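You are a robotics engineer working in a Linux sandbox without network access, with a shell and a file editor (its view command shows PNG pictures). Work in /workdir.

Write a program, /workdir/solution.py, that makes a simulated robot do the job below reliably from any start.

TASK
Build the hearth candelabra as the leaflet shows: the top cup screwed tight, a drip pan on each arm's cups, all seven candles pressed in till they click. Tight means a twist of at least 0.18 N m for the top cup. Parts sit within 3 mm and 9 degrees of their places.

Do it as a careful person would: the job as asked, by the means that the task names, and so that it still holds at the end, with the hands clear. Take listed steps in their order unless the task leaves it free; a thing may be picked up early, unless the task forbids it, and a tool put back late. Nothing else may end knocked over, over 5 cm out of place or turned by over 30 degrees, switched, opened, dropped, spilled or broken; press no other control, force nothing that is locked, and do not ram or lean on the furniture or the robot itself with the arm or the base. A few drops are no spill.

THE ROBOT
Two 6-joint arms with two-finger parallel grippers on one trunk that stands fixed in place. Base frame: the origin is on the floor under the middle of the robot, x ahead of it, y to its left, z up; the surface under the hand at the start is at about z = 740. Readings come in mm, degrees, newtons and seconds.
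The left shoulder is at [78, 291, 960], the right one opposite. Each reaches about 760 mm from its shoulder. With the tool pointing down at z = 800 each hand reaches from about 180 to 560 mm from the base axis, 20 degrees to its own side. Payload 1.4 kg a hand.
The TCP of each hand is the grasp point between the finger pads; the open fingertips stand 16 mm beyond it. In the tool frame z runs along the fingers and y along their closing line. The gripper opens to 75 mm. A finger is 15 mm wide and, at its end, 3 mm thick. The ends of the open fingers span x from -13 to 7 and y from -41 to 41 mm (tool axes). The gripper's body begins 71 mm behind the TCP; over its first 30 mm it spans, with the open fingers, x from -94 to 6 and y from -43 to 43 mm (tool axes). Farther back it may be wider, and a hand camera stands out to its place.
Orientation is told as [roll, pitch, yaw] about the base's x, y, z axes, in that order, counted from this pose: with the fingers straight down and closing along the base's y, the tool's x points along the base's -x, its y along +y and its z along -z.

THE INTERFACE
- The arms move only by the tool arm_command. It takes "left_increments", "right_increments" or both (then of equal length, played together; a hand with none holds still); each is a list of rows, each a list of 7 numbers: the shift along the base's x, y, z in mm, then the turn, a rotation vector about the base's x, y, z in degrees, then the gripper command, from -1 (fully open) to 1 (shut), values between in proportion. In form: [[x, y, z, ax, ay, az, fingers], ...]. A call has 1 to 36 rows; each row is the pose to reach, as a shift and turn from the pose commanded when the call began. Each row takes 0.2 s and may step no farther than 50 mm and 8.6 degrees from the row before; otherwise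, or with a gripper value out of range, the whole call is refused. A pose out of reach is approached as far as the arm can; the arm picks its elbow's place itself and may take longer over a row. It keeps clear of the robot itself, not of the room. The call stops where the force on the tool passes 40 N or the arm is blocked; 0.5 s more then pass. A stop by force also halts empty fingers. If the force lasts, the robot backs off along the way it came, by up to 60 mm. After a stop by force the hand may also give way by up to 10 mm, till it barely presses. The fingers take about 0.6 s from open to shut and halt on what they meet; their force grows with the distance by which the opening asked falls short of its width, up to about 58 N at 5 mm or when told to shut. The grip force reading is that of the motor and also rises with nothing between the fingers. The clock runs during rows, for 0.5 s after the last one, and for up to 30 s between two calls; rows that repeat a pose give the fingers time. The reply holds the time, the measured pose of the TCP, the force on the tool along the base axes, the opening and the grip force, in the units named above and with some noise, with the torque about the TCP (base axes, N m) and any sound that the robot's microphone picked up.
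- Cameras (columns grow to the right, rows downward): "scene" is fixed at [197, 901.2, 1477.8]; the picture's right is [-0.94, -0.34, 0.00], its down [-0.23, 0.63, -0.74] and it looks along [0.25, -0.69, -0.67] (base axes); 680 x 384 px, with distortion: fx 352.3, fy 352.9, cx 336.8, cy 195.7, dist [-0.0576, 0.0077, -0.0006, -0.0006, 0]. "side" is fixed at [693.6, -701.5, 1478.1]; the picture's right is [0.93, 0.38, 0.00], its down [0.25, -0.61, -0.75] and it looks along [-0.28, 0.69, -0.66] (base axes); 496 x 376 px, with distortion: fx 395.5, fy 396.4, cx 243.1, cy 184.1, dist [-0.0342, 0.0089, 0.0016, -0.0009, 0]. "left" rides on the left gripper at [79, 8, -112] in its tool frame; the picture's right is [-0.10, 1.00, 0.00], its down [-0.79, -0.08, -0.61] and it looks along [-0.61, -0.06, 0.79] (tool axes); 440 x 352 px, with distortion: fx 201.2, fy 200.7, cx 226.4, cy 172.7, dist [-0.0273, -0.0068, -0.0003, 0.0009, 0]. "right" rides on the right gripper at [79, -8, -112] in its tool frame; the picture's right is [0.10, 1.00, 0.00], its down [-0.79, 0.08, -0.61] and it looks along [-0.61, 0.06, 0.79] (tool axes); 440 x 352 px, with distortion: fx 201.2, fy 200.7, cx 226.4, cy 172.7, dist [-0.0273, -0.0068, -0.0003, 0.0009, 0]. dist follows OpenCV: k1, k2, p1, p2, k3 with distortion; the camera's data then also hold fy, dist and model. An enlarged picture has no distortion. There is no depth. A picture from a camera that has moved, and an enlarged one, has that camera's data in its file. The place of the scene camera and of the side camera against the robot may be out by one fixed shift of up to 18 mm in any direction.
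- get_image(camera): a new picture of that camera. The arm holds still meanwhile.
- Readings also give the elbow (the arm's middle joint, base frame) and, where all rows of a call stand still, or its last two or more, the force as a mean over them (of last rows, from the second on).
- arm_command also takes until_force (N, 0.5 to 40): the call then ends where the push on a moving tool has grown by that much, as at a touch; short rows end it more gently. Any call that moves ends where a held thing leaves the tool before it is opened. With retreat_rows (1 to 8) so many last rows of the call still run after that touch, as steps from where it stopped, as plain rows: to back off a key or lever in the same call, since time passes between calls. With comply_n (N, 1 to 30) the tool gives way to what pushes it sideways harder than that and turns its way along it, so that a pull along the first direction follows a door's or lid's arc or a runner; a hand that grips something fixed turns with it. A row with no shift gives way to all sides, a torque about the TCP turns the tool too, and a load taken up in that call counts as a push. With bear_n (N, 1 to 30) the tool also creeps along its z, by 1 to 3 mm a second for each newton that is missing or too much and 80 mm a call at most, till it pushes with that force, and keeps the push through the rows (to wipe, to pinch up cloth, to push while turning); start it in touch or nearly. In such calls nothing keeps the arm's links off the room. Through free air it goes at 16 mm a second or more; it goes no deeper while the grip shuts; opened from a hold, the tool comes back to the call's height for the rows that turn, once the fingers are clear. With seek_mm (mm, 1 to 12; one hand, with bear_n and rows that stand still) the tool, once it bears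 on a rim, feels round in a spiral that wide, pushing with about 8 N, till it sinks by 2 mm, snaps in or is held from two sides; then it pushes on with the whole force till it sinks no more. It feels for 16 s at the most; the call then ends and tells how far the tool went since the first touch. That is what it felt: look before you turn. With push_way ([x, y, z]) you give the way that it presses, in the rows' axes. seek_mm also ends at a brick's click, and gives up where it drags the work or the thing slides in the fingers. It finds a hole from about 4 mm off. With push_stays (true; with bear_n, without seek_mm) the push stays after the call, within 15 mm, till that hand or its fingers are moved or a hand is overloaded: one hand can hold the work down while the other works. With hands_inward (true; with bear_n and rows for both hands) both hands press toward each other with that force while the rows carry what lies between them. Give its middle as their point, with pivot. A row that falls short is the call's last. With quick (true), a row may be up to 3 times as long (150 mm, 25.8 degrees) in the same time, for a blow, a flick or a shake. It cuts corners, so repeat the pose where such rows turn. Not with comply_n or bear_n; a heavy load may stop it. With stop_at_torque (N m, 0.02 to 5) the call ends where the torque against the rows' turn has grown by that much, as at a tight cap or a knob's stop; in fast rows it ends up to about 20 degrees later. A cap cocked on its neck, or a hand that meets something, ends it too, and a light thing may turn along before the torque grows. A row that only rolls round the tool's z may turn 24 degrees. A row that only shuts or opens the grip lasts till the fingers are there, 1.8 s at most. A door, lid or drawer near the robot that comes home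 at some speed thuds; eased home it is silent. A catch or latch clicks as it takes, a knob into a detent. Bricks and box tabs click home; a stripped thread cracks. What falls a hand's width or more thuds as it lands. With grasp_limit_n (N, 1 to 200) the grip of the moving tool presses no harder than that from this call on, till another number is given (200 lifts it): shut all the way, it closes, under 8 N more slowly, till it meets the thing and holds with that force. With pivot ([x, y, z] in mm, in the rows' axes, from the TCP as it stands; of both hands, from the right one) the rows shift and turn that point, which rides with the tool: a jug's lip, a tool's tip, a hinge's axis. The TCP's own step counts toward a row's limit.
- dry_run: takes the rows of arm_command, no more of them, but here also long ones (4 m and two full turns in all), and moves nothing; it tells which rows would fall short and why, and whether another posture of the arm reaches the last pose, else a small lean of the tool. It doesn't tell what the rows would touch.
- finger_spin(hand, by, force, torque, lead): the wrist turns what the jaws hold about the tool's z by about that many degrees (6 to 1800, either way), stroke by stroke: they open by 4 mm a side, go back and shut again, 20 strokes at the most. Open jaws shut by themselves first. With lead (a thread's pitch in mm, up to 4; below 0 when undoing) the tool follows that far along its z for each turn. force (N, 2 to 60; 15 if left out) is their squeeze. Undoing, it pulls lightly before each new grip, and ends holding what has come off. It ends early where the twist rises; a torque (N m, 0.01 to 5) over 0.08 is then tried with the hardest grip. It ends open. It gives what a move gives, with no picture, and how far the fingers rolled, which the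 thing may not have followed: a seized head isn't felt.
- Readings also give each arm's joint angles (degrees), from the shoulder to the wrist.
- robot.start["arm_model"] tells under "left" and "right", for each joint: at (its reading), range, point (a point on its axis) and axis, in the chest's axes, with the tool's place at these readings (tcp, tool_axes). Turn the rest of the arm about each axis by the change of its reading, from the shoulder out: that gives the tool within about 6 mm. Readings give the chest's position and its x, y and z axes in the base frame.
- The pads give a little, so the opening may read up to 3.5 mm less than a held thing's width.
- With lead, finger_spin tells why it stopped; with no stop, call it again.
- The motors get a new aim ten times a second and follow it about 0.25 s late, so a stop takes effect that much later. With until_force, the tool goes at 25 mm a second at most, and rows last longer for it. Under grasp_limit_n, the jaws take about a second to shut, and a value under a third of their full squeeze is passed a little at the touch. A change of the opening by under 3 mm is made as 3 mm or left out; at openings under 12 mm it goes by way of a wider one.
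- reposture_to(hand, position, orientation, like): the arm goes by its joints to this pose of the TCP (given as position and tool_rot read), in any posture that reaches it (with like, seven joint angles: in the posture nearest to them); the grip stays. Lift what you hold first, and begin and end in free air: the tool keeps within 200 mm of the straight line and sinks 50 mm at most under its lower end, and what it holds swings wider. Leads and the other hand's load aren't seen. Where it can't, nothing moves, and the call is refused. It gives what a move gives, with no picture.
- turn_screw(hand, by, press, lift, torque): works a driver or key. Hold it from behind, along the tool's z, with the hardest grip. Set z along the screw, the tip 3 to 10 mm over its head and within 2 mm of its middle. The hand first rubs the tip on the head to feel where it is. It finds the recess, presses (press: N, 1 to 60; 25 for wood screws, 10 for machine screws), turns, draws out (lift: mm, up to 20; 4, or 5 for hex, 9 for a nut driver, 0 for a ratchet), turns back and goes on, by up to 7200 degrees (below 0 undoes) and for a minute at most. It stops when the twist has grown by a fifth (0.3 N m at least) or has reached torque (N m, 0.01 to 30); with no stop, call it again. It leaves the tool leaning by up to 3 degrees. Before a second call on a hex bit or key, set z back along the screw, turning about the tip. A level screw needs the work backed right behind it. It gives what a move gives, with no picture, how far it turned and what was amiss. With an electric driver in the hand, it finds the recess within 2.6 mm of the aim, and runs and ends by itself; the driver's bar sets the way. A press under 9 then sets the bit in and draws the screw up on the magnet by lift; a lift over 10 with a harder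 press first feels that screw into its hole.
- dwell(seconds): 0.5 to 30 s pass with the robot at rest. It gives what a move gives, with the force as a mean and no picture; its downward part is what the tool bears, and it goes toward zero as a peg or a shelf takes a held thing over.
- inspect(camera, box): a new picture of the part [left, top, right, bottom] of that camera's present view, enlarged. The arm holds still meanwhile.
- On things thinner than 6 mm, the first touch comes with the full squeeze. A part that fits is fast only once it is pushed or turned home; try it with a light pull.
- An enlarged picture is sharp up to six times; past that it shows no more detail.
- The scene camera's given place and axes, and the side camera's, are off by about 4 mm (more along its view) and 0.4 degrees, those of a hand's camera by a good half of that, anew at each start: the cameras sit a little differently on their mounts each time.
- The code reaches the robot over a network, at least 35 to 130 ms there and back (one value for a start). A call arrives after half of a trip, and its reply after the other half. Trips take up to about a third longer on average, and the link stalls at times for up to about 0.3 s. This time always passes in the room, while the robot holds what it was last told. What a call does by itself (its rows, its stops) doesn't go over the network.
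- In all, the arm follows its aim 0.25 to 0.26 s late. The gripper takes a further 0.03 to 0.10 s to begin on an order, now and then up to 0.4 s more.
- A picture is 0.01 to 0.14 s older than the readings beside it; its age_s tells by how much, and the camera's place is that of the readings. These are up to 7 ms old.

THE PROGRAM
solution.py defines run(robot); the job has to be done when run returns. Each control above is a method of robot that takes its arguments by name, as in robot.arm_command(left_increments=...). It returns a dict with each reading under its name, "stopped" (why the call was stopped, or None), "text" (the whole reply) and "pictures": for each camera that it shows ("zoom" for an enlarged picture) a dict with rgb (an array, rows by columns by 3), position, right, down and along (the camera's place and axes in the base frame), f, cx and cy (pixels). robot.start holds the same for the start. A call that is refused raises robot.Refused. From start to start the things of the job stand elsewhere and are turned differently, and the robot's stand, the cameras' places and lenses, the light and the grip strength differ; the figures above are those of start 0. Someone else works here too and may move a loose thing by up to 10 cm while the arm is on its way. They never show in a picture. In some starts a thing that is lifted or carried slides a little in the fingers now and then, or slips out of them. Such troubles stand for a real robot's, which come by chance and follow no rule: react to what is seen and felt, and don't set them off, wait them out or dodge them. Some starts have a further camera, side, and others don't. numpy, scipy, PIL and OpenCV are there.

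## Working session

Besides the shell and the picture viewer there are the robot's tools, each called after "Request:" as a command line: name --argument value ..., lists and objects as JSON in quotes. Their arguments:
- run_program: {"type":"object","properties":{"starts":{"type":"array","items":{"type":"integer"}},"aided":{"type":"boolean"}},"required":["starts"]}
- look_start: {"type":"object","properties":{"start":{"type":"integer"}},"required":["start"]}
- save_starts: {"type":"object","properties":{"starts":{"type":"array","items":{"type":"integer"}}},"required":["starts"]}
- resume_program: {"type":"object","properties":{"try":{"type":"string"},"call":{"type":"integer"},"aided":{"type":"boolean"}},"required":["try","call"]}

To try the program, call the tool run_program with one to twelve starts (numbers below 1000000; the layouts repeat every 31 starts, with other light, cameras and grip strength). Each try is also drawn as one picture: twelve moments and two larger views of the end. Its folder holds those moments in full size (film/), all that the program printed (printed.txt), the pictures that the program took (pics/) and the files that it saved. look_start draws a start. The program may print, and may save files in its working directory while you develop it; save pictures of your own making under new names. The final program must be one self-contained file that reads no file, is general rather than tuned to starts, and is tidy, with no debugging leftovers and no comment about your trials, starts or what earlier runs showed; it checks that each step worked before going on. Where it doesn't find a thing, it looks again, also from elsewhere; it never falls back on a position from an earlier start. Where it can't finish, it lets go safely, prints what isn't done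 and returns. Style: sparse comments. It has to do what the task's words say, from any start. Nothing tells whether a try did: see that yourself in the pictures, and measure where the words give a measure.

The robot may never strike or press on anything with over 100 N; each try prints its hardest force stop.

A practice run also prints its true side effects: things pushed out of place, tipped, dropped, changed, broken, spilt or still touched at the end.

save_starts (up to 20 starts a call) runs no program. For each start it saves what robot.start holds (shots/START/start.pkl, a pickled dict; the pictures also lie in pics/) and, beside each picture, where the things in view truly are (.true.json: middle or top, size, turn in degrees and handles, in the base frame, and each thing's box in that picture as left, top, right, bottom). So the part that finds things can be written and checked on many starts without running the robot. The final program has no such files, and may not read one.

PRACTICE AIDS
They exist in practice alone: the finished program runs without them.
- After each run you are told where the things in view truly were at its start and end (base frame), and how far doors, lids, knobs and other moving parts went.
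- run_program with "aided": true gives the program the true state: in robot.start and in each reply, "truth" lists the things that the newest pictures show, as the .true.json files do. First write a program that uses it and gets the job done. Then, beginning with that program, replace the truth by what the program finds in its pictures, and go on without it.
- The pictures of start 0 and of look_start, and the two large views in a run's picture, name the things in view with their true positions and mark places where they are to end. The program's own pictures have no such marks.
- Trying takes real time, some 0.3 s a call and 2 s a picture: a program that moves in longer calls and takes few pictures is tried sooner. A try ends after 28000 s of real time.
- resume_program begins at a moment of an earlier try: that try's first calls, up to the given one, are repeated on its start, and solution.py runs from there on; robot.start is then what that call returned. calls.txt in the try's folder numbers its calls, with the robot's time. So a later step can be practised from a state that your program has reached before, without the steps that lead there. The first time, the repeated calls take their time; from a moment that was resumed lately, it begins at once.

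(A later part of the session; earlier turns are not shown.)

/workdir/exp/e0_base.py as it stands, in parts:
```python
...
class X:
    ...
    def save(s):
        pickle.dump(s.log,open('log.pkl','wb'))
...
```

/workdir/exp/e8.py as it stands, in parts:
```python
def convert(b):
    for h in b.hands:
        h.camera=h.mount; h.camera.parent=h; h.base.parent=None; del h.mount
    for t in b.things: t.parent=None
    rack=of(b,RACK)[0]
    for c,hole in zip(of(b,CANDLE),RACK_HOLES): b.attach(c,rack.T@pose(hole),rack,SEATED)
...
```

View /workdir/tmp/ev0.png

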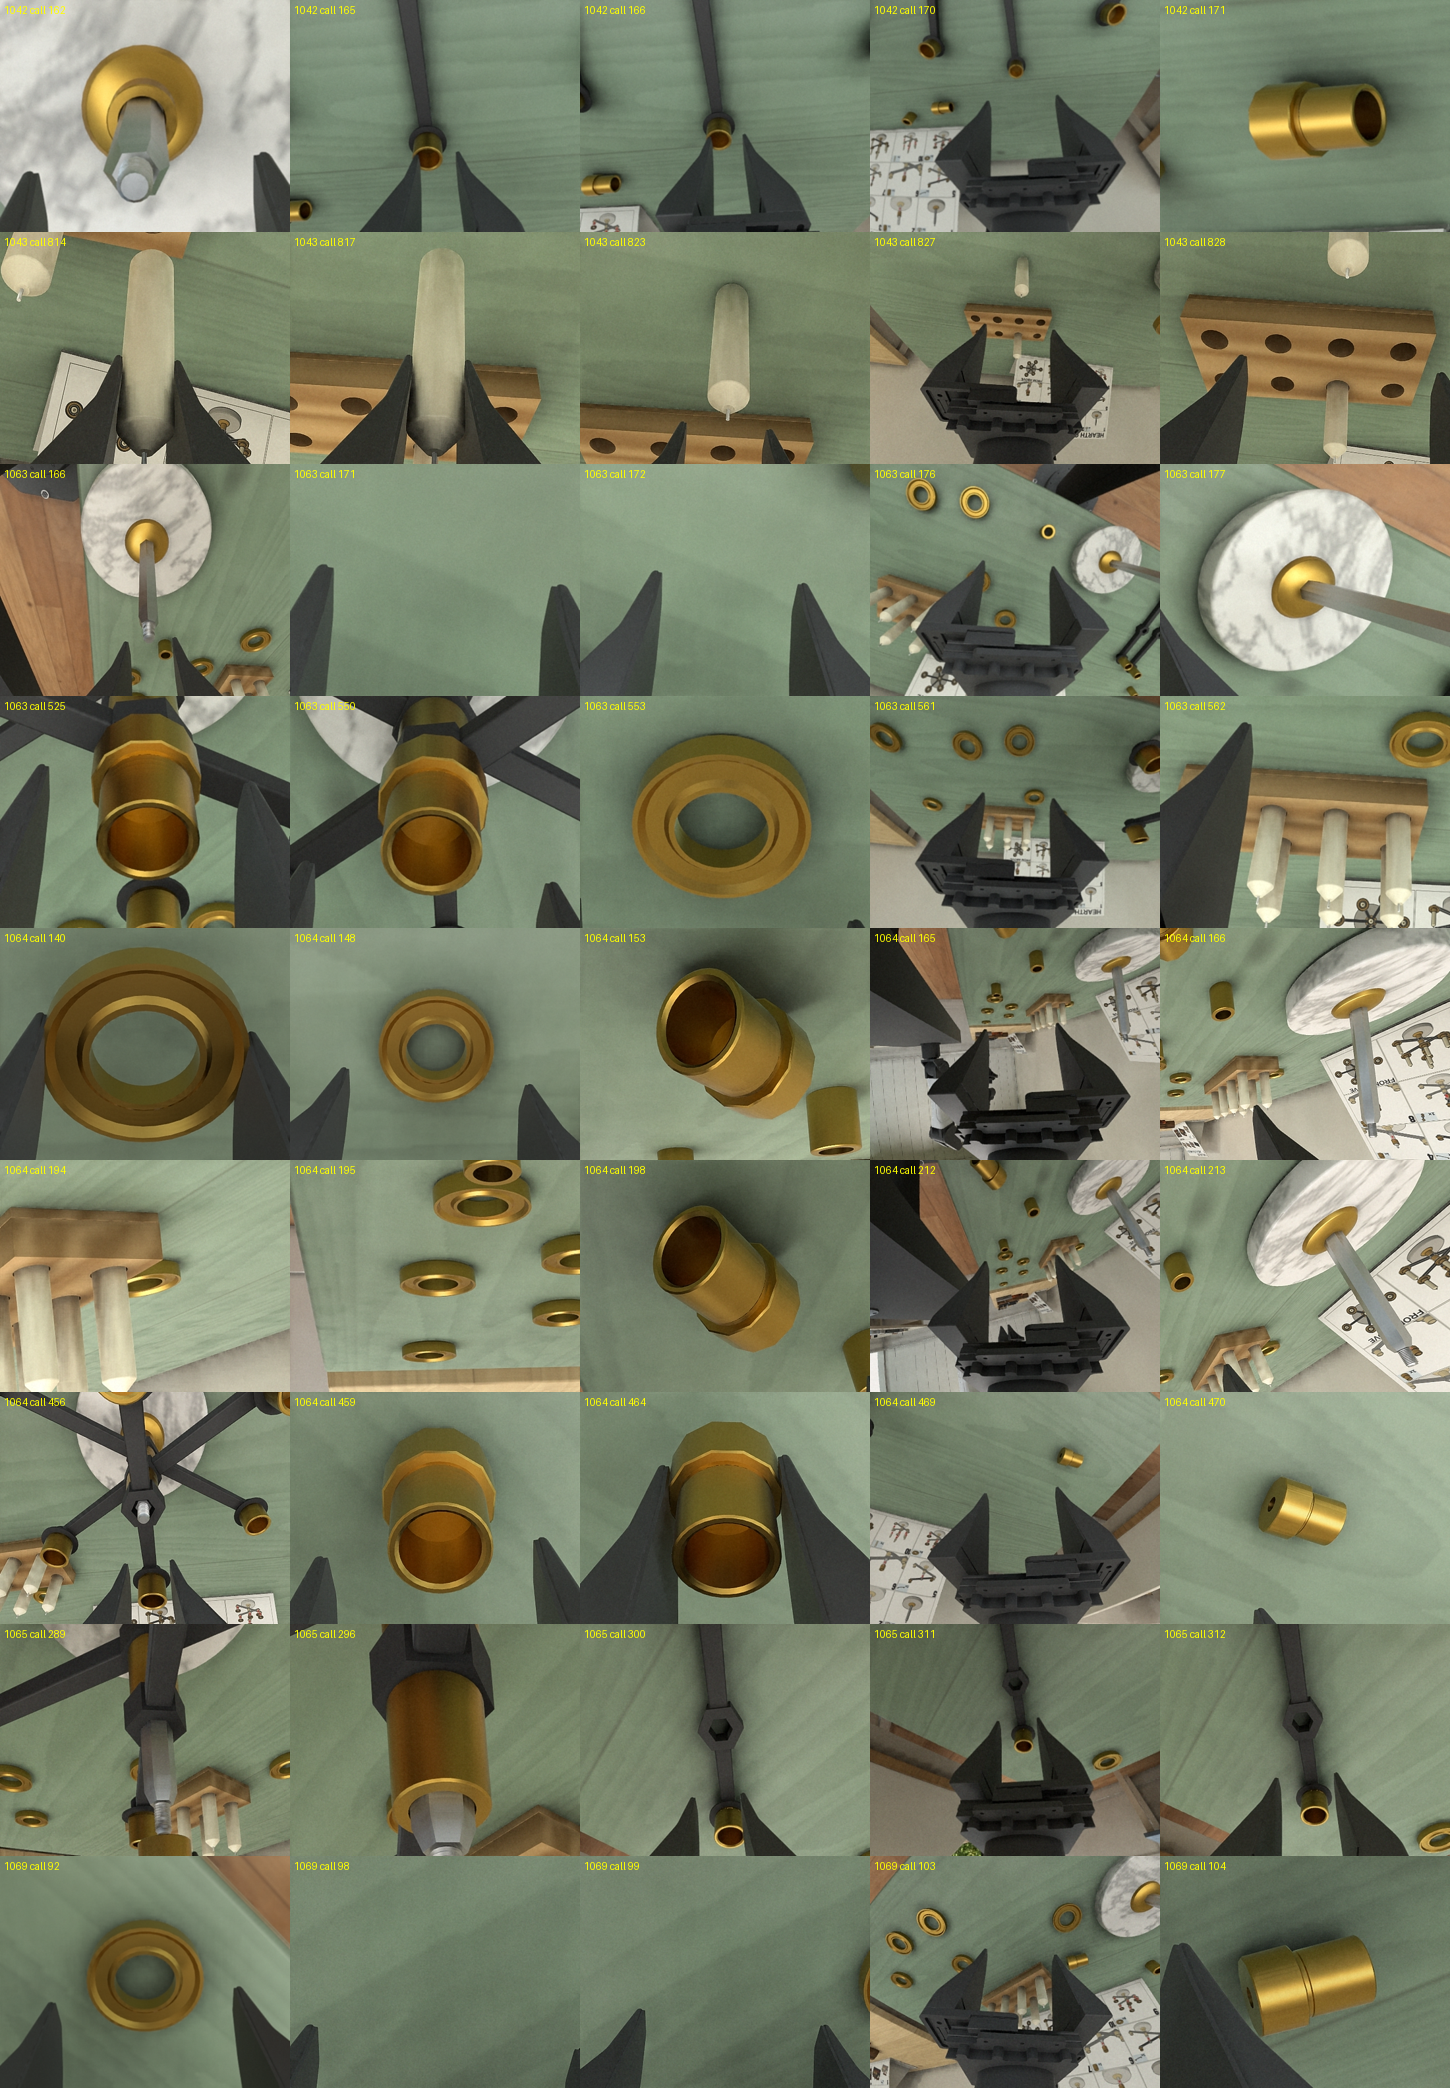

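View /workdir/tmp/ev1.png

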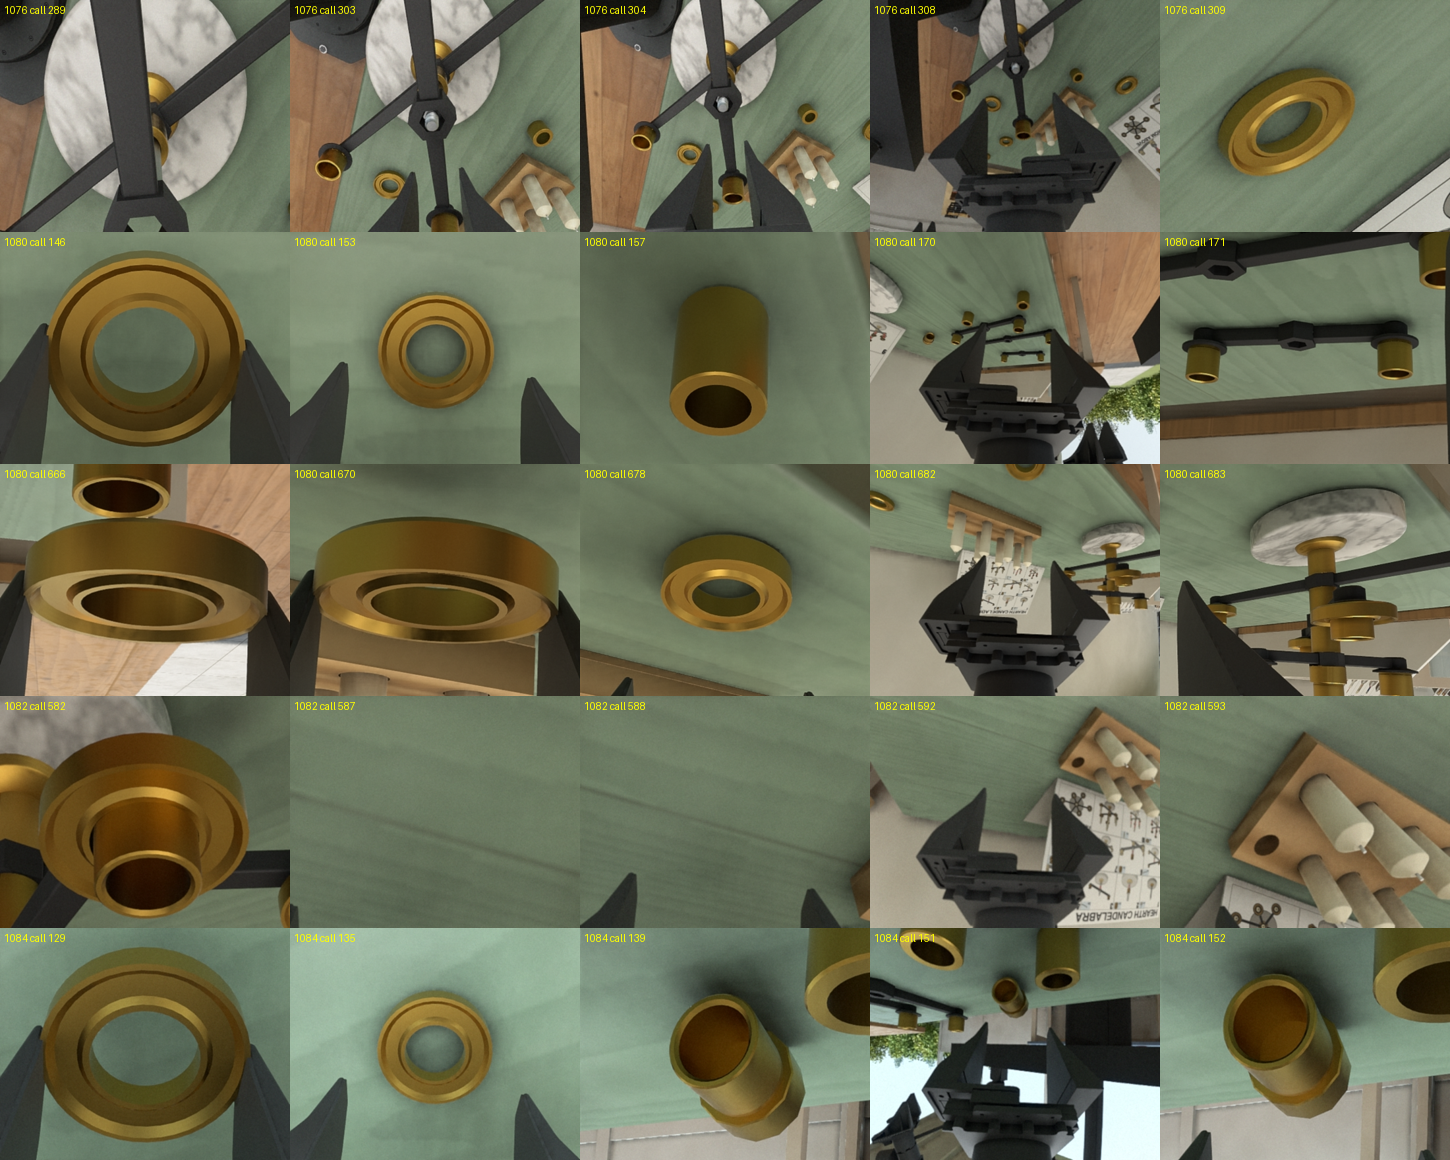

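```bash
cd /workdir; cat > tmp/mos052.py <<'E'
import glob
from PIL import Image,ImageDraw
S=[1042,1043,1063,1064,1065,1068,1069,1070,1076,1080,1082,1084]
M=Image.new('RGB',(4*480,3*480))
for i,n in enumerate(S):
    f=sorted(glob.glob(f'runs/052_start{n}/film/[0-9]*.png'))[-1]
    im=Image.open(f).convert('RGB'); print(n,f,im.size)
    im=im.crop((190,60,450,320)).resize((480,480),Image.LANCZOS)
    ImageDraw.Draw(im).text((4,4),str(n),fill='yellow')
    M.paste(im,((i%4)*480,(i//4)*480))
M.save('tmp/mos052.png')
E
python3 tmp/mos052.py; for n in 1042 1043 1063 1064 1065 1068 1069 1070 1076 1080 1082 1084; do echo "$n: $(cat runs/052_start$n/printed.txt | tr '\n' '|')  $(tail -1 runs/052_start$n/calls.txt)"; done
```

```text
1042 runs/052_start1042/film/11_1891s.png (640, 400)
1043 runs/052_start1043/film/11_1797s.png (640, 400)
1063 runs/052_start1063/film/11_1848s.png (640, 400)
1064 runs/052_start1064/film/11_2103s.png (640, 400)
1065 runs/052_start1065/film/11_1983s.png (640, 400)
1068 runs/052_start1068/film/11_1936s.png (640, 400)
1069 runs/052_start1069/film/11_1691s.png (640, 400)
1070 runs/052_start1070/film/11_1808s.png (640, 400)
1076 runs/052_start1076/film/11_1921s.png (640, 400)
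1080 runs/052_start1080/film/11_2071s.png (640, 400)
1082 runs/052_start1082/film/11_2001s.png (640, 400)
1084 runs/052_start1084/film/11_1854s.png (640, 400)
1042: The candelabra is built.|  992 1891.0 s reposture_to
1043: The candelabra is built.|  901 1797.3 s reposture_to
1063: The candelabra is built.|  948 1848.0 s reposture_to
1064: The candelabra is built.|  1047 2102.7 s reposture_to
1065: The candelabra is built.|  952 1983.2 s reposture_to
1068: The candelabra is built.|  944 1936.0 s reposture_to
1069: The candelabra is built.|  835 1690.6 s reposture_to
1070: The candelabra is built.|  878 1808.0 s reposture_to
1076: The candelabra is built.|  960 1920.8 s reposture_to
1080: The candelabra is built.|  977 2070.5 s reposture_to
1082: The candelabra is built.|  979 2001.3 s reposture_to
1084: The candelabra is built.|  938 1854.4 s reposture_to
```

View /workdir/tmp/mos052.png

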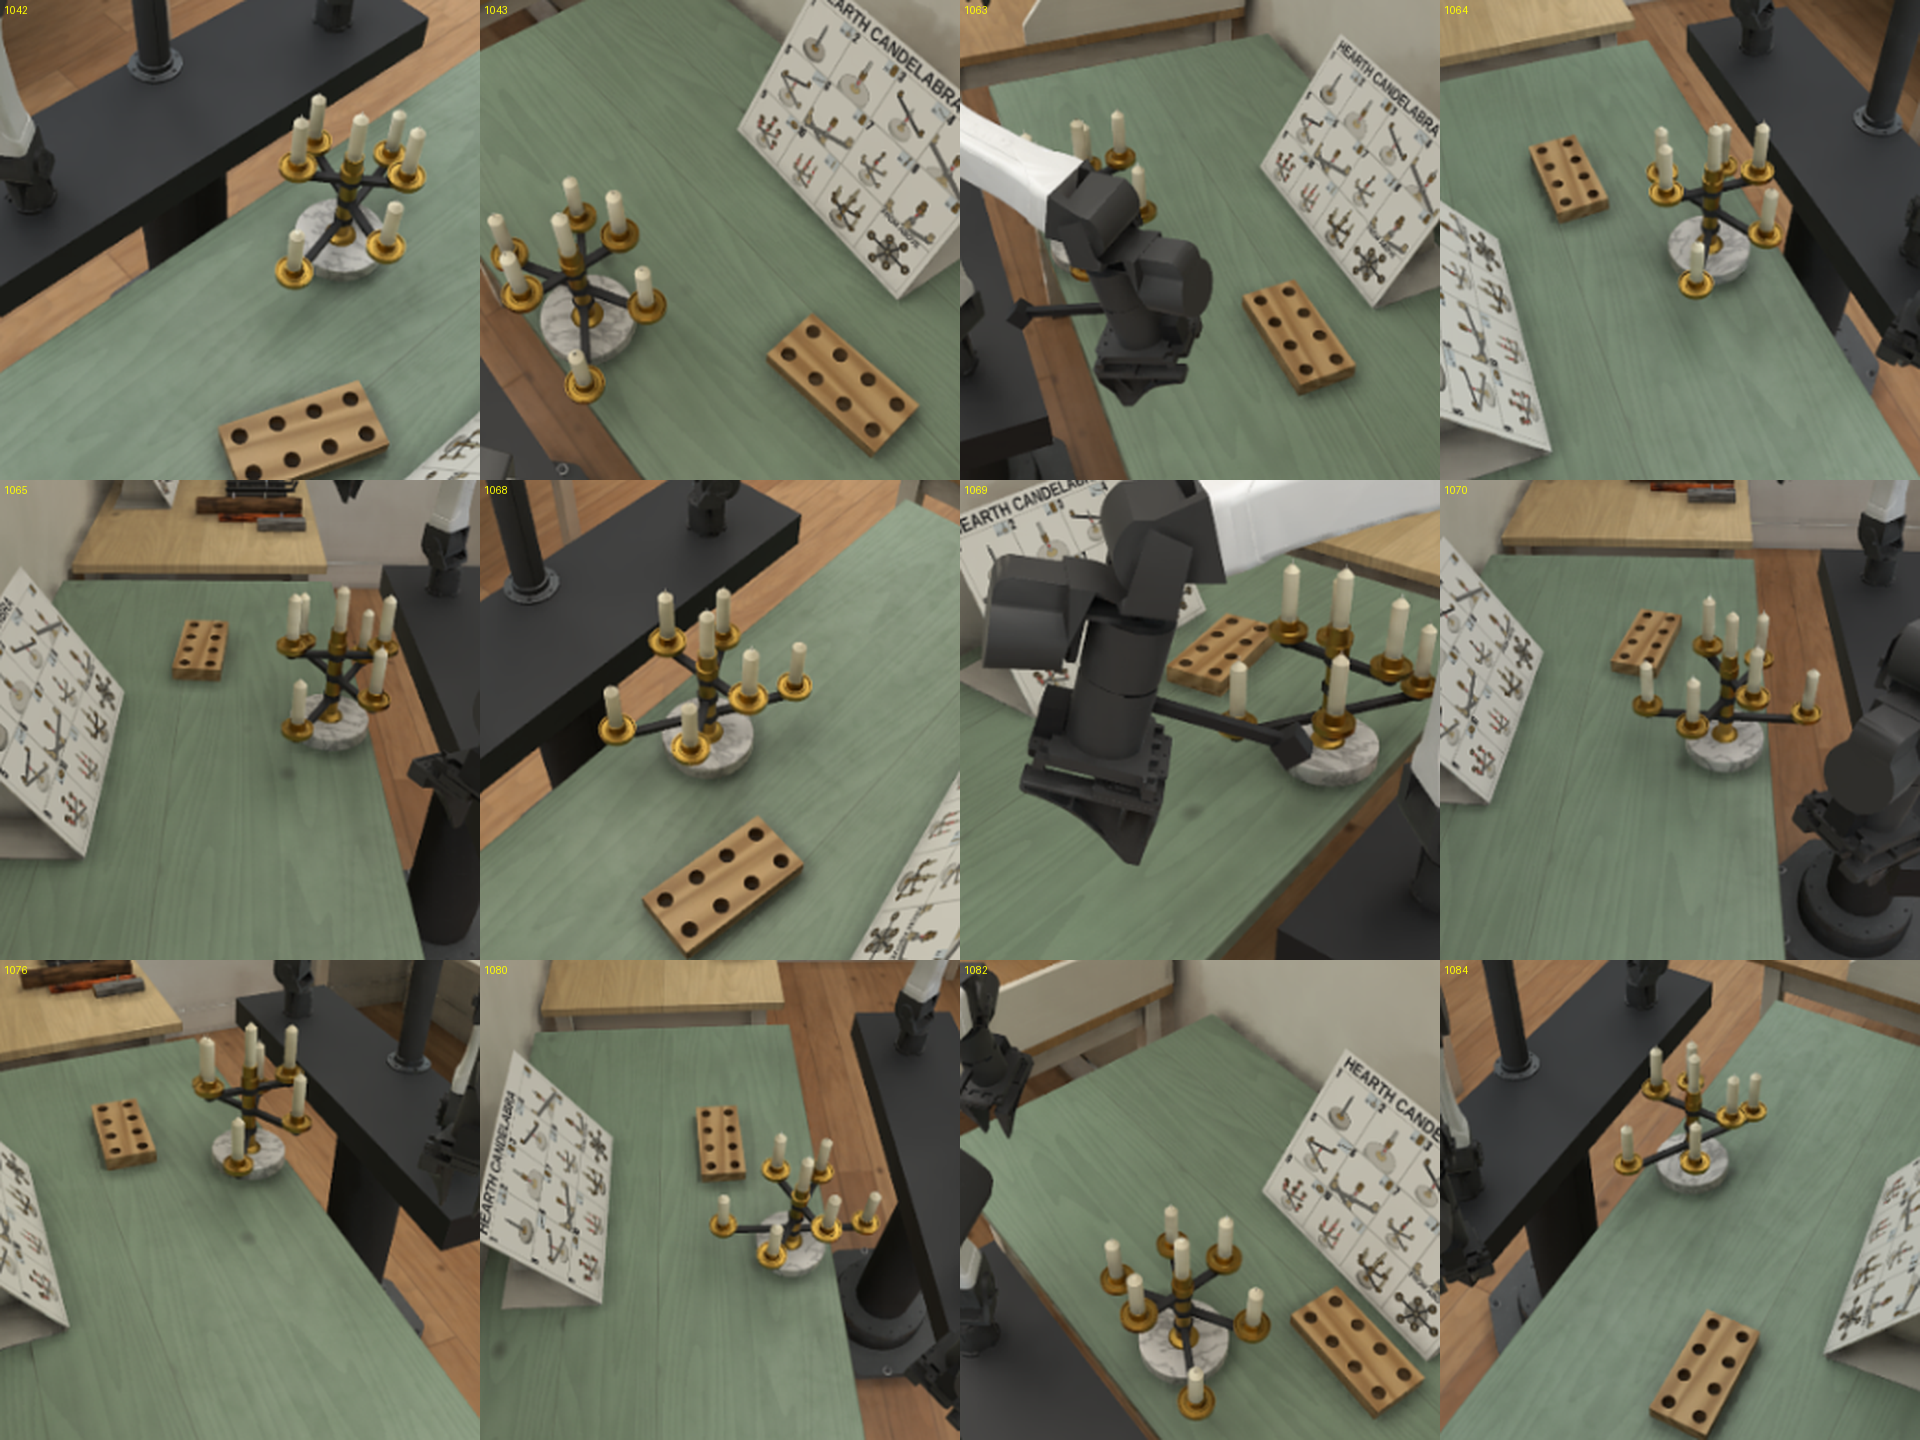

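```bash
cd /workdir; head -5 runs/052_start1064/calls.txt; show(){ echo "== $1"; awk -v a=$2 -v b=$3 '$1+0>=a && $1+0<=b' runs/052_start$1/calls.txt | cut -c1-150; }; show 1063 550 561; show 1064 148 165; show 1064 195 212; show 1064 459 469; show 1065 296 311; show 1076 289 308; show 1080 153 170; show 1084 135 151; show 1042 160 170
```

```text
1 0.1 s inspect
2 0.3 s inspect
3 6.1 s arm_command
4 6.9 s reposture_to
5 12.0 s arm_command
== 1063
550 1072.3 s inspect
551 1080.3 s arm_command
552 1081.1 s reposture_to
553 1081.1 s inspect
554 1082.8 s arm_command
555 1085.6 s arm_command
556 1087.0 s arm_command
557 1089.7 s arm_command
558 1092.5 s arm_command
559 1093.2 s reposture_to
560 1094.8 s arm_command
561 1094.8 s get_image
== 1064
148 247.0 s inspect
149 252.5 s arm_command
150 253.3 s reposture_to
151 259.8 s arm_command
152 260.8 s reposture_to
153 260.9 s inspect
154 263.0 s arm_command
155 265.8 s arm_command
156 269.9 s arm_command
157 273.9 s arm_command
158 275.4 s arm_command
159 277.0 s arm_command
160 278.4 s arm_command
161 280.9 s arm_command
162 284.3 s arm_command
163 285.2 s reposture_to
164 286.6 s arm_command
165 286.8 s get_image
== 1064
195 310.4 s inspect
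196 318.2 s arm_command
197 319.0 s reposture_to
198 319.1 s inspect
199 320.7 s arm_command
200 324.8 s arm_command
201 328.9 s arm_command
202 331.7 s arm_command
203 335.7 s arm_command
204 339.8 s arm_command
205 341.2 s arm_command
206 342.8 s arm_command
207 344.1 s arm_command
208 346.6 s arm_command
209 349.8 s arm_command
210 350.6 s reposture_to
211 352.1 s arm_command
212 352.2 s get_image
== 1064
459 891.0 s inspect
460 892.8 s arm_command
461 896.1 s arm_command
462 897.5 s arm_command
463 900.6 s arm_command
464 900.7 s inspect
465 902.8 s arm_command
466 905.3 s arm_command
467 906.1 s reposture_to
468 907.9 s arm_command
469 908.0 s get_image
== 1065
296 594.8 s inspect
297 602.2 s arm_command
298 605.1 s arm_command
299 605.9 s reposture_to
300 606.0 s inspect
301 607.8 s arm_command
302 612.0 s arm_command
303 616.1 s arm_command
304 619.5 s arm_command
305 623.6 s arm_command
306 627.6 s arm_command
307 629.0 s arm_command
308 630.5 s arm_command
309 631.9 s arm_command
310 634.4 s arm_command
311 634.5 s get_image
== 1076
289 562.9 s inspect
290 566.6 s arm_command
291 569.2 s arm_command
292 573.1 s arm_command
293 575.9 s arm_command
294 578.3 s arm_command
295 582.2 s arm_command
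296 585.6 s arm_command
297 589.6 s arm_command
298 591.9 s arm_command
299 595.9 s arm_command
300 597.0 s arm_command
301 598.4 s arm_command
302 600.8 s arm_command
303 600.8 s inspect
304 601.0 s inspect
305 603.2 s arm_command
306 603.9 s reposture_to
307 605.5 s arm_command
308 605.5 s get_image
== 1080
153 263.9 s inspect
154 272.8 s arm_command
155 273.8 s arm_command
156 274.7 s reposture_to
157 274.8 s inspect
158 276.7 s arm_command
159 280.7 s arm_command
160 284.9 s arm_command
161 288.0 s arm_command
162 292.0 s arm_command
163 293.6 s arm_command
164 295.3 s arm_command
165 296.7 s arm_command
166 299.2 s arm_command
167 302.0 s arm_command
168 302.8 s reposture_to
169 304.2 s arm_command
170 304.4 s get_image
== 1084
135 175.1 s inspect
136 181.8 s arm_command
137 185.2 s arm_command
138 186.0 s reposture_to
139 186.1 s inspect
140 187.9 s arm_command
141 191.9 s arm_command
142 195.9 s arm_command
143 198.4 s arm_command
144 202.4 s arm_command
145 206.4 s arm_command
146 208.4 s arm_command
147 209.8 s arm_command
148 211.2 s arm_command
149 212.4 s arm_command
150 214.8 s arm_command
151 215.0 s get_image
== 1042
160 278.6 s arm_command
161 283.5 s arm_command
162 283.6 s inspect
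163 290.1 s arm_command
164 290.8 s reposture_to
165 290.9 s inspect
166 291.1 s inspect
167 293.8 s arm_command
168 294.5 s reposture_to
169 296.1 s arm_command
170 296.1 s get_image
```

```bash
cd /workdir; grep -n "^def \|^class \|    def " solution.py | awk -F'def ' '{printf "%s%s\n",$1,$2}' | cut -c1-90 | tr -s ' ' | column -c 200 | head -120
```

```text
bash: column: command not found
```

```bash
cd /workdir; grep -n "^def \|^class \|    def " solution.py | cut -c1-110 | sed -n 60,200p
```

```text
455:def colour_masks(pic, table_tint):
464:def morph(mask, how, pixels):
469:def filled(pic, outlines):
476:def cover(pic, items):
482:def blobs(mask):
488:def share(mask, pixels):
505:def socket_outline(top):
509:def arm_solids(span):
520:def hub_solids(span):
533:def grasp(point, width, lean, depth, yaw=0.0, across=0.0, cost=0.0):
538:def arm_grasps(span):
547:def round_grasps(width, length, z, depth):
554:def with_skews(grasps, least=0.6):
556:    def skewed(g, angle):
562:def candle_grasps():
569:class Kind:
574:    def __init__(self, name, solids, spins=ANY_SPIN, tilts=(0,), weight=0.0, grasps=(), core=None):
619:def gripper_solids(width):
623:        def place(points):
632:def gripper_spheres(side, width):
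645:def camera_mount(side):
654:class Offsets:
657:    def __init__(self):
660:    def correct(self, error):
664:class Frame:
667:    def __init__(self, T, parent=None):
671:    def pose(self):
674:    def correct(self, error):
677:    def errors(self, point):
684:class Thing(Frame):
690:    def __init__(self, kind, T=np.eye(4)):
695:    def middle(self):
699:    def root(self):
703:    def upright(self):
706:    def failures_with(self, hand, poses):
711:def twists(origins, axes, point):
716:class Belief:
719:    def __init__(self):
722:    def span(self, block):
729:    def doubt(self, block, sigma, keep=0.0):
736:    def matrix(self, terms):
743:    def spread(self, terms):
747:    def update(self, terms, innovation, information, gate=np.inf):
771:class Trouble(Exception):
775:def reading(reply, side):
780:def swings(first, last, count):
784:class Hand:
787:    def __init__(self, robot, belief, side):
805:    def stand(self):
808:    def links(self, q):
813:    def joints(self, T):
817:    def pose(self):
821:    def load(self):
824:    def spheres(self, q, width, load=None):
837:    def errors(self, point):
843:    def call(self, control, **arguments):
848:    def take(self, reply):
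865:    def dropped(self):
868:    def droop(self, q, weight):
873:    def send(self, aims, push=0.0, **options):
894:    def resync(self):
901:    def follow(self, path, rest=2, **options):
908:    def line(self, T, step=8.0):
917:    def slide(self, T, step=8.0, **options):
920:    def settle(self, T, tolerance=1.0, tries=3, vigour=1.4):
931:    def reach(self, T, tolerance, step=8.0):
938:    def fingers(self, opening, **options):
945:    def view(self):
948:    def zoom(self, points, margin):
963:    def placed(self, data):
978:class Space:
981:    def __init__(self, things, extra=()):
991:    def clearance(self, spheres):
1008:def between(a, b, step):
1014:def waypoints(hand, goal, count, rng):
1031:def route(hand, goal, space, margin):
1037:    def free(qs):
1080:class Target:
1083:    def __init__(self, holder, places, hover, costs=0.0, push=0.0):
1089:    def frame(self):
1093:def at_height(T, z):
1097:def hover_over(thing, T):
1102:def lacking(hand, poses, opening):
1108:def resting(kind, T):
1116:def against(frame, other, point):
1121:class Bench:
1124:    def __init__(self, robot):
1130:    def add(self, kind, T, parent=None, sigma=ON_TABLE):
1137:    def attach(self, thing, T, parent=None, sigma=ON_TABLE):
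1141:    def forget(self, thing):
1145:    def of(self, kind):
1148:    def missing(self):
1152:    def latest(self):
1156:    def other(self, hand):
1159:    def space(self, without=(), other=None, ghosts=()):
1167:    def on_table(self, points, margin):
1172:    def blockers(self, hand, pic, thing=None):
1176:    def believe(self, pic, terms, T, pivot, fit):
1183:    def sight(self, hand, thing, solids, skin, loose):
1194:    def measure(self, hand, thing, loose=None, around=None, least=0.45):
1212:    def loosen(self):
1221:    def calibrate(self, hand):
1233:    def is_free(self, hand, T, margin):
1237:    def withdraw(self, hand):
1242:        def merit(way):
1248:    def travel(self, hand, T, margin=25.0):
1266:    def park(self, hand):
1273:    def merits(self, hand, poses, rises, opening, space):
1286:    def takes(self, hand, thing, grasp, space):
1296:    def puts(self, hand, target, grip, width, space):
1309:    def plan(self, thing, target=None, ghosts=(), without=(), slack=0.3):
1336:def in_sight(hand, pic, kind, T):
1342:def resting_poses(kind, tilt, pic, pixel):
1351:def agreement(pic, mask, solids, T, blockers):
1359:def best_match(bench, hand, pic, colour, choices):
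1381:def identify(bench, hand, wide, pixel, colour):
1407:def count_candles(bench, hand, rack):
1417:def scan(bench, hand):
1459:def chart(bench, views):
1479:def look_from(bench, hand, outlook):
1491:def look_back(bench, hand):
1501:def survey(bench, hands):
1512:def viewpoints(bench, hand, thing):
1530:def unsettled(thing):
1538:def approach(bench, hand, thing, T, rise, opening):
1551:def grip(bench, thing, plan):
1572:def pick(bench, thing, plan):
1579:def carry(bench, hand, target):
1590:def look_at_held(bench, hand):
1604:def let_go(bench, hand, T, parent=None, sigma=ON_TABLE):
1611:def set_down(bench, hand, target):
1625:def leave(bench, hand, thing):
1632:def move(bench, thing, target):
1646:def leaflet():
1663:def place_of(seat):
1667:def ghosts_at(site):
1679:def supposing(thing, T):
1688:def shadow(*things):
1694:def gap_between(things, others):
1698:def spans(points):
1703:def table_target(kind, T, lean=0.0):
```

```bash
cd /workdir; python3 - <<'E'
import glob,os
from PIL import Image,ImageDraw
S=[1042,1043,1063,1064,1065,1068,1069,1070,1076,1080,1082,1084]
for n in S:
    P=[f for k,f in sorted((int(os.path.basename(f).split('_')[0]),f) for f in glob.glob(f'runs/052_start{n}/pics/*.png'))]
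    print(n,[os.path.basename(p) for p in P[-4:]], Image.open(f'runs/052_start{n}/film.png').size)
E
```

```text
1042 ['1038_zoom.png', '1041_zoom.png', '1042_zoom.png', '1054_zoom.png'] (1280, 1000)
1043 ['946_zoom.png', '948_zoom.png', '949_zoom.png', '962_zoom.png'] (1280, 1000)
1063 ['995_zoom.png', '997_zoom.png', '998_zoom.png', '1012_zoom.png'] (1280, 1000)
1064 ['1095_zoom.png', '1098_zoom.png', '1099_zoom.png', '1112_zoom.png'] (1280, 1000)
1065 ['1002_zoom.png', '1004_zoom.png', '1005_zoom.png', '1018_zoom.png'] (1280, 1000)
1068 ['991_zoom.png', '993_zoom.png', '994_zoom.png', '1007_zoom.png'] (1280, 1000)
1069 ['880_zoom.png', '882_zoom.png', '883_zoom.png', '896_zoom.png'] (1280, 1000)
1070 ['924_zoom.png', '926_zoom.png', '927_zoom.png', '939_zoom.png'] (1280, 1000)
1076 ['1007_zoom.png', '1009_zoom.png', '1010_zoom.png', '1024_zoom.png'] (1280, 1000)
1080 ['1028_zoom.png', '1030_zoom.png', '1031_zoom.png', '1044_zoom.png'] (1280, 1000)
1082 ['1026_zoom.png', '1028_zoom.png', '1029_zoom.png', '1043_zoom.png'] (1280, 1000)
1084 ['984_zoom.png', '986_zoom.png', '987_zoom.png', '1000_zoom.png'] (1280, 1000)
```

```bash
cd /workdir; sed -n 843,936p solution.py; sed -n 1526,1644p solution.py
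```

```text
    def call(self, control, **arguments):
        reply = getattr(self.robot, control)(**arguments)
        self.heard += str(reply.get("heard") or "")
        return reply

    def take(self, reply):
        self.reply, self.width = reply, reply[self.side + "_gripper_width"]
        q = joints_for(self.side, reading(reply, self.side))
        keep = np.exp(-np.abs(q - self.q) / 8 - np.minimum(np.abs(q - self.q), 0.3))
        self.play.value = self.play.value * keep
        self.belief.doubt(self.play, PLAY * np.sqrt(1 - keep ** 2), keep)
        self.q = q
        fell_short = "out of reach" in reply["text"]
        if reply["stopped"] or fell_short:
            self.command = reading(reply, self.side)
        if self.dropped:
            raise Trouble(f"the {self.held.kind.name} slipped out of the fingers")
        if fell_short:
            self.resync()
            raise Trouble(f"the {self.side} arm is at the end of its reach")

    @property
    def dropped(self):
        return self.held is not None and self.width < self.held_width / 2

    def droop(self, q, weight):
        """How far the joints give to a downward load at the tool."""
        origins, axes, T = links(self.side, q)
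        return -weight * np.cross(axes, T[..., None, :3, 3] - origins)[..., 2] / STIFFNESS

    def send(self, aims, push=0.0, **options):
        """Plays joint aims as rows, allowing for the load and a downward push; False where they stop at a torque."""
        weight = (self.held.kind.weight if self.held else 0.0) - push
        aims = np.clip([q - SAG - self.bias - self.droop(q, weight) for q in aims], *JOINT_RANGE.T)
        poses = list(links(self.side, aims)[2])
        while poses:
            rows, start, last = [], self.command, self.command
            while poses and len(rows) < 36 and (not rows or np.linalg.norm(rows[-1][3:6]) < 150):
                step = twist_to(last, np.zeros(3), poses[0])
                excess = max(np.linalg.norm(step[:3]) / 100, np.linalg.norm(step[3:]) / 20)
                last = displaced(last, np.zeros(3), step / excess) if excess > 1 else poses.pop(0)
                rows.append([*map(float, twist_to(start, np.zeros(3), last)), 1 - self.opening / 37.5])
            reply = self.call("arm_command", **{self.side + "_increments": rows}, quick=True, **options)
            self.command = last
            self.take(reply)
            if reply["stopped"] and "stop_at_torque" in options:
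                return False
            if reply["stopped"]:
                raise Trouble(f"the {self.side} arm was stopped: {reply['stopped']}")
        return True

    def resync(self):
        """Restates the commanded pose, which a row that fell short changes without notice."""
        angles = Rotation.from_matrix(self.command[:3, :3] @ TOOL_DOWN).as_euler("xyz", degrees=True)
        with contextlib.suppress(self.robot.Refused):
            self.take(self.call("reposture_to", hand=self.side, position=self.command[:3, 3].tolist(),
                                orientation=angles.tolist(), like=self.reply[self.side + "_joint angles"]))

    def follow(self, path, rest=2, **options):
        """Runs along joint positions, leading each joint by its friction."""
        path = np.array([self.q, *path])
        lead = 0.82 * FRICTION * np.clip(np.diff(path, axis=0) / 0.02, -1, 1)
        aims = list(path[1:] + lead)
        return self.send(aims + [aims[-1]] * rest + [path[-1]], **options)

    def line(self, T, step=8.0):
        """Joint positions along the straight way to a pose, as far as the arm reaches."""
        start = self.pose
        shift, spin = T[:3, 3] - start[:3, 3], rotvec_of(T[:3, :3] @ start[:3, :3].T)
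        count = int(max(np.linalg.norm(shift), 3 * np.linalg.norm(spin)) / step) + 1
        path = (self.joints(pose(start[:3, 3] + k * shift, turn(k * spin) @ start[:3, :3]))
                for k in np.arange(1, count + 1) / count)
        return list(itertools.takewhile(lambda q: joint_margin(q) > -0.5, path)) or [self.q]

    def slide(self, T, step=8.0, **options):
        return self.follow(self.line(T, step), **options)

    def settle(self, T, tolerance=1.0, tries=3, vigour=1.4):
        """Shakes the joints loose round a pose, ever less, so that friction leaves them close to it."""
        for _ in range(tries):
            q = self.joints(T)
            if joint_margin(q) < -0.5:
                raise Trouble("a pose is out of reach")
            self.send([q + k * SHAKE for k in swings(vigour, 0.6, 8)] + [q])
            self.bias = np.clip(self.bias + 0.5 * (self.q - q), -BIAS_LIMIT, BIAS_LIMIT)
            if apart(self.pose, T) < tolerance:
                break

    def reach(self, T, tolerance, step=8.0):
        self.slide(T, step)
        if tolerance < apart(self.pose, T) < 22:
            self.settle(T, tolerance, 2)
        if apart(self.pose, T) > 15:
            raise Trouble("something is in the hand's way")


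# ---------------------------------------------------------------- taking and putting down

def unsettled(thing):
    """The doubts to allow when a thing isn't quite where it is expected; a round one can't show the foot's turn."""
    root = thing.root
    if root.kind is FOOT and thing.kind not in ARMS:
        return {root: SHIFTED * [1, 1, 0, 0, 0, 0]}
    return {root: JOLTED if root.kind.round else SHIFTED}


def approach(bench, hand, thing, T, rise, opening):
    """Brings a hand over the pose in which it is to take a thing, and looks closely at that from there."""
    thing.tries.append((hand, T[:3, :3]))
    bench.park(bench.other(hand))
    hand.opening = opening
    bench.travel(hand, raised(T, rise))
    bench.belief.doubt(thing.root, ON_TABLE * [0.2, 0.2, 0, 0, 0, 0.3], 1.0)
    if not bench.measure(hand, thing, unsettled(thing)):
        if thing.seat is None and not any(t.seat for t in bench.things if t.root is thing):
            bench.forget(thing)
        raise Trouble(f"the {thing.kind.name} isn't where it was")


def grip(bench, thing, plan):
    hand, width, name = plan.hand, plan.grasp.width, thing.kind.name
    hold, rise = inv(thing.pose @ plan.spin) @ plan.take, hover_over(thing, plan.take)
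    approach(bench, hand, thing, plan.take, rise, width + plan.grasp.room)
    T = thing.pose @ plan.spin @ hold
    if apart(T, plan.take) > 12 or np.linalg.norm(twist_to(T, np.zeros(3), plan.take)[3:]) > 8:
        raise Trouble(f"the {name} has moved")
    hand.reach(raised(T, rise - 8), 3)
    hand.reach(T, 2, 4)
    if hand.pose[2, 3] > T[2, 3] + 3:
        hand.slide(raised(T, -2), 2)
    hand.fingers(0, grasp_limit_n=200)
    if not width - 5 < hand.width < width + 3:
        hand.fingers(width + plan.grasp.room)
        raise Trouble(f"the {name} isn't in the fingers")
    thing.origin = None if thing.parent else thing.pose
    bench.attach(thing, thing.pose @ plan.spin, hand, IN_HAND)
    thing.T[1, 3] -= apply(thing.T, thing.kind.middle)[1]
    hand.held, hand.held_width, hand.hold, hand.tried_stops, hand.heard = thing, width, thing.T, [], ""


def pick(bench, thing, plan):
    grip(bench, thing, plan)
    thing.seat = None
    plan.hand.slide(raised(plan.hand.pose, 40), 5)
    bench.measure(plan.hand, thing, {thing: SLID})


def carry(bench, hand, target):
    """Takes the held thing to hover over the place that suits the hand best, and gives that place."""
    thing = hand.held
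    merits = bench.puts(hand, target, inv(thing.T), hand.held_width, bench.space())
    if merits.max() == -np.inf:
        raise Trouble(f"the {thing.kind.name} can't be put down as it is held")
    place = target.places[merits.argmax()]
    bench.travel(hand, target.frame @ at_height(place, target.hover) @ inv(thing.T))
    return place


def look_at_held(bench, hand):
    """Measures how the held thing sits now: it may have slid, still be as it was gripped, or have swung."""
    thing = hand.held
    bench.belief.doubt(thing, IN_HAND / 3, 1.0)
    if bench.measure(hand, thing, {thing: SLID}, least=0.55):
        return True
    before, thing.T = thing.T, hand.hold
    bench.belief.doubt(thing, IN_HAND)
    if bench.measure(hand, thing, least=0.6):
        return True
    thing.T = before
    return bench.measure(hand, thing, {thing: SWUNG})


def let_go(bench, hand, T, parent=None, sigma=ON_TABLE):
    thing, hand.held = hand.held, None
    bench.attach(thing, T, parent, sigma)
    hand.send([hand.q] * 3)
    hand.fingers(hand.held_width + FINGER_ROOM)


def set_down(bench, hand, target):
    thing = hand.held
    place = carry(bench, hand, target)
    look_at_held(bench, hand)
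    hand.reach(raised(place, 12) @ inv(thing.T), 2.5)
    down = raised(place, -1.5) @ inv(thing.T)
    down = raised(down, max(lacking(hand, down, hand.width) - 3, 0))
    hand.slide(down, 3)
    if apart(hand.pose, down) > 3:
        hand.settle(down, 3, 2)
    let_go(bench, hand, resting(thing.kind, thing.pose))
    leave(bench, hand, thing)


def leave(bench, hand, thing):
    hand.slide(raised(hand.pose, hover_over(thing, hand.pose)))
    if not bench.measure(hand, thing, unsettled(thing)):
        bench.forget(thing)
        raise Trouble(f"the {thing.kind.name} isn't where it was put")


def move(bench, thing, target):
    plan = bench.plan(thing, target)
    if plan is None:
        raise Trouble(f"the {thing.kind.name} can't be moved")
    pick(bench, thing, plan)
    set_down(bench, plan.hand, target)
    thing.tries.clear()


# ---------------------------------------------------------------- the leaflet's design

Seat = collections.namedtuple("Seat", "name kind holder x z yaw mouth tolerance")
```

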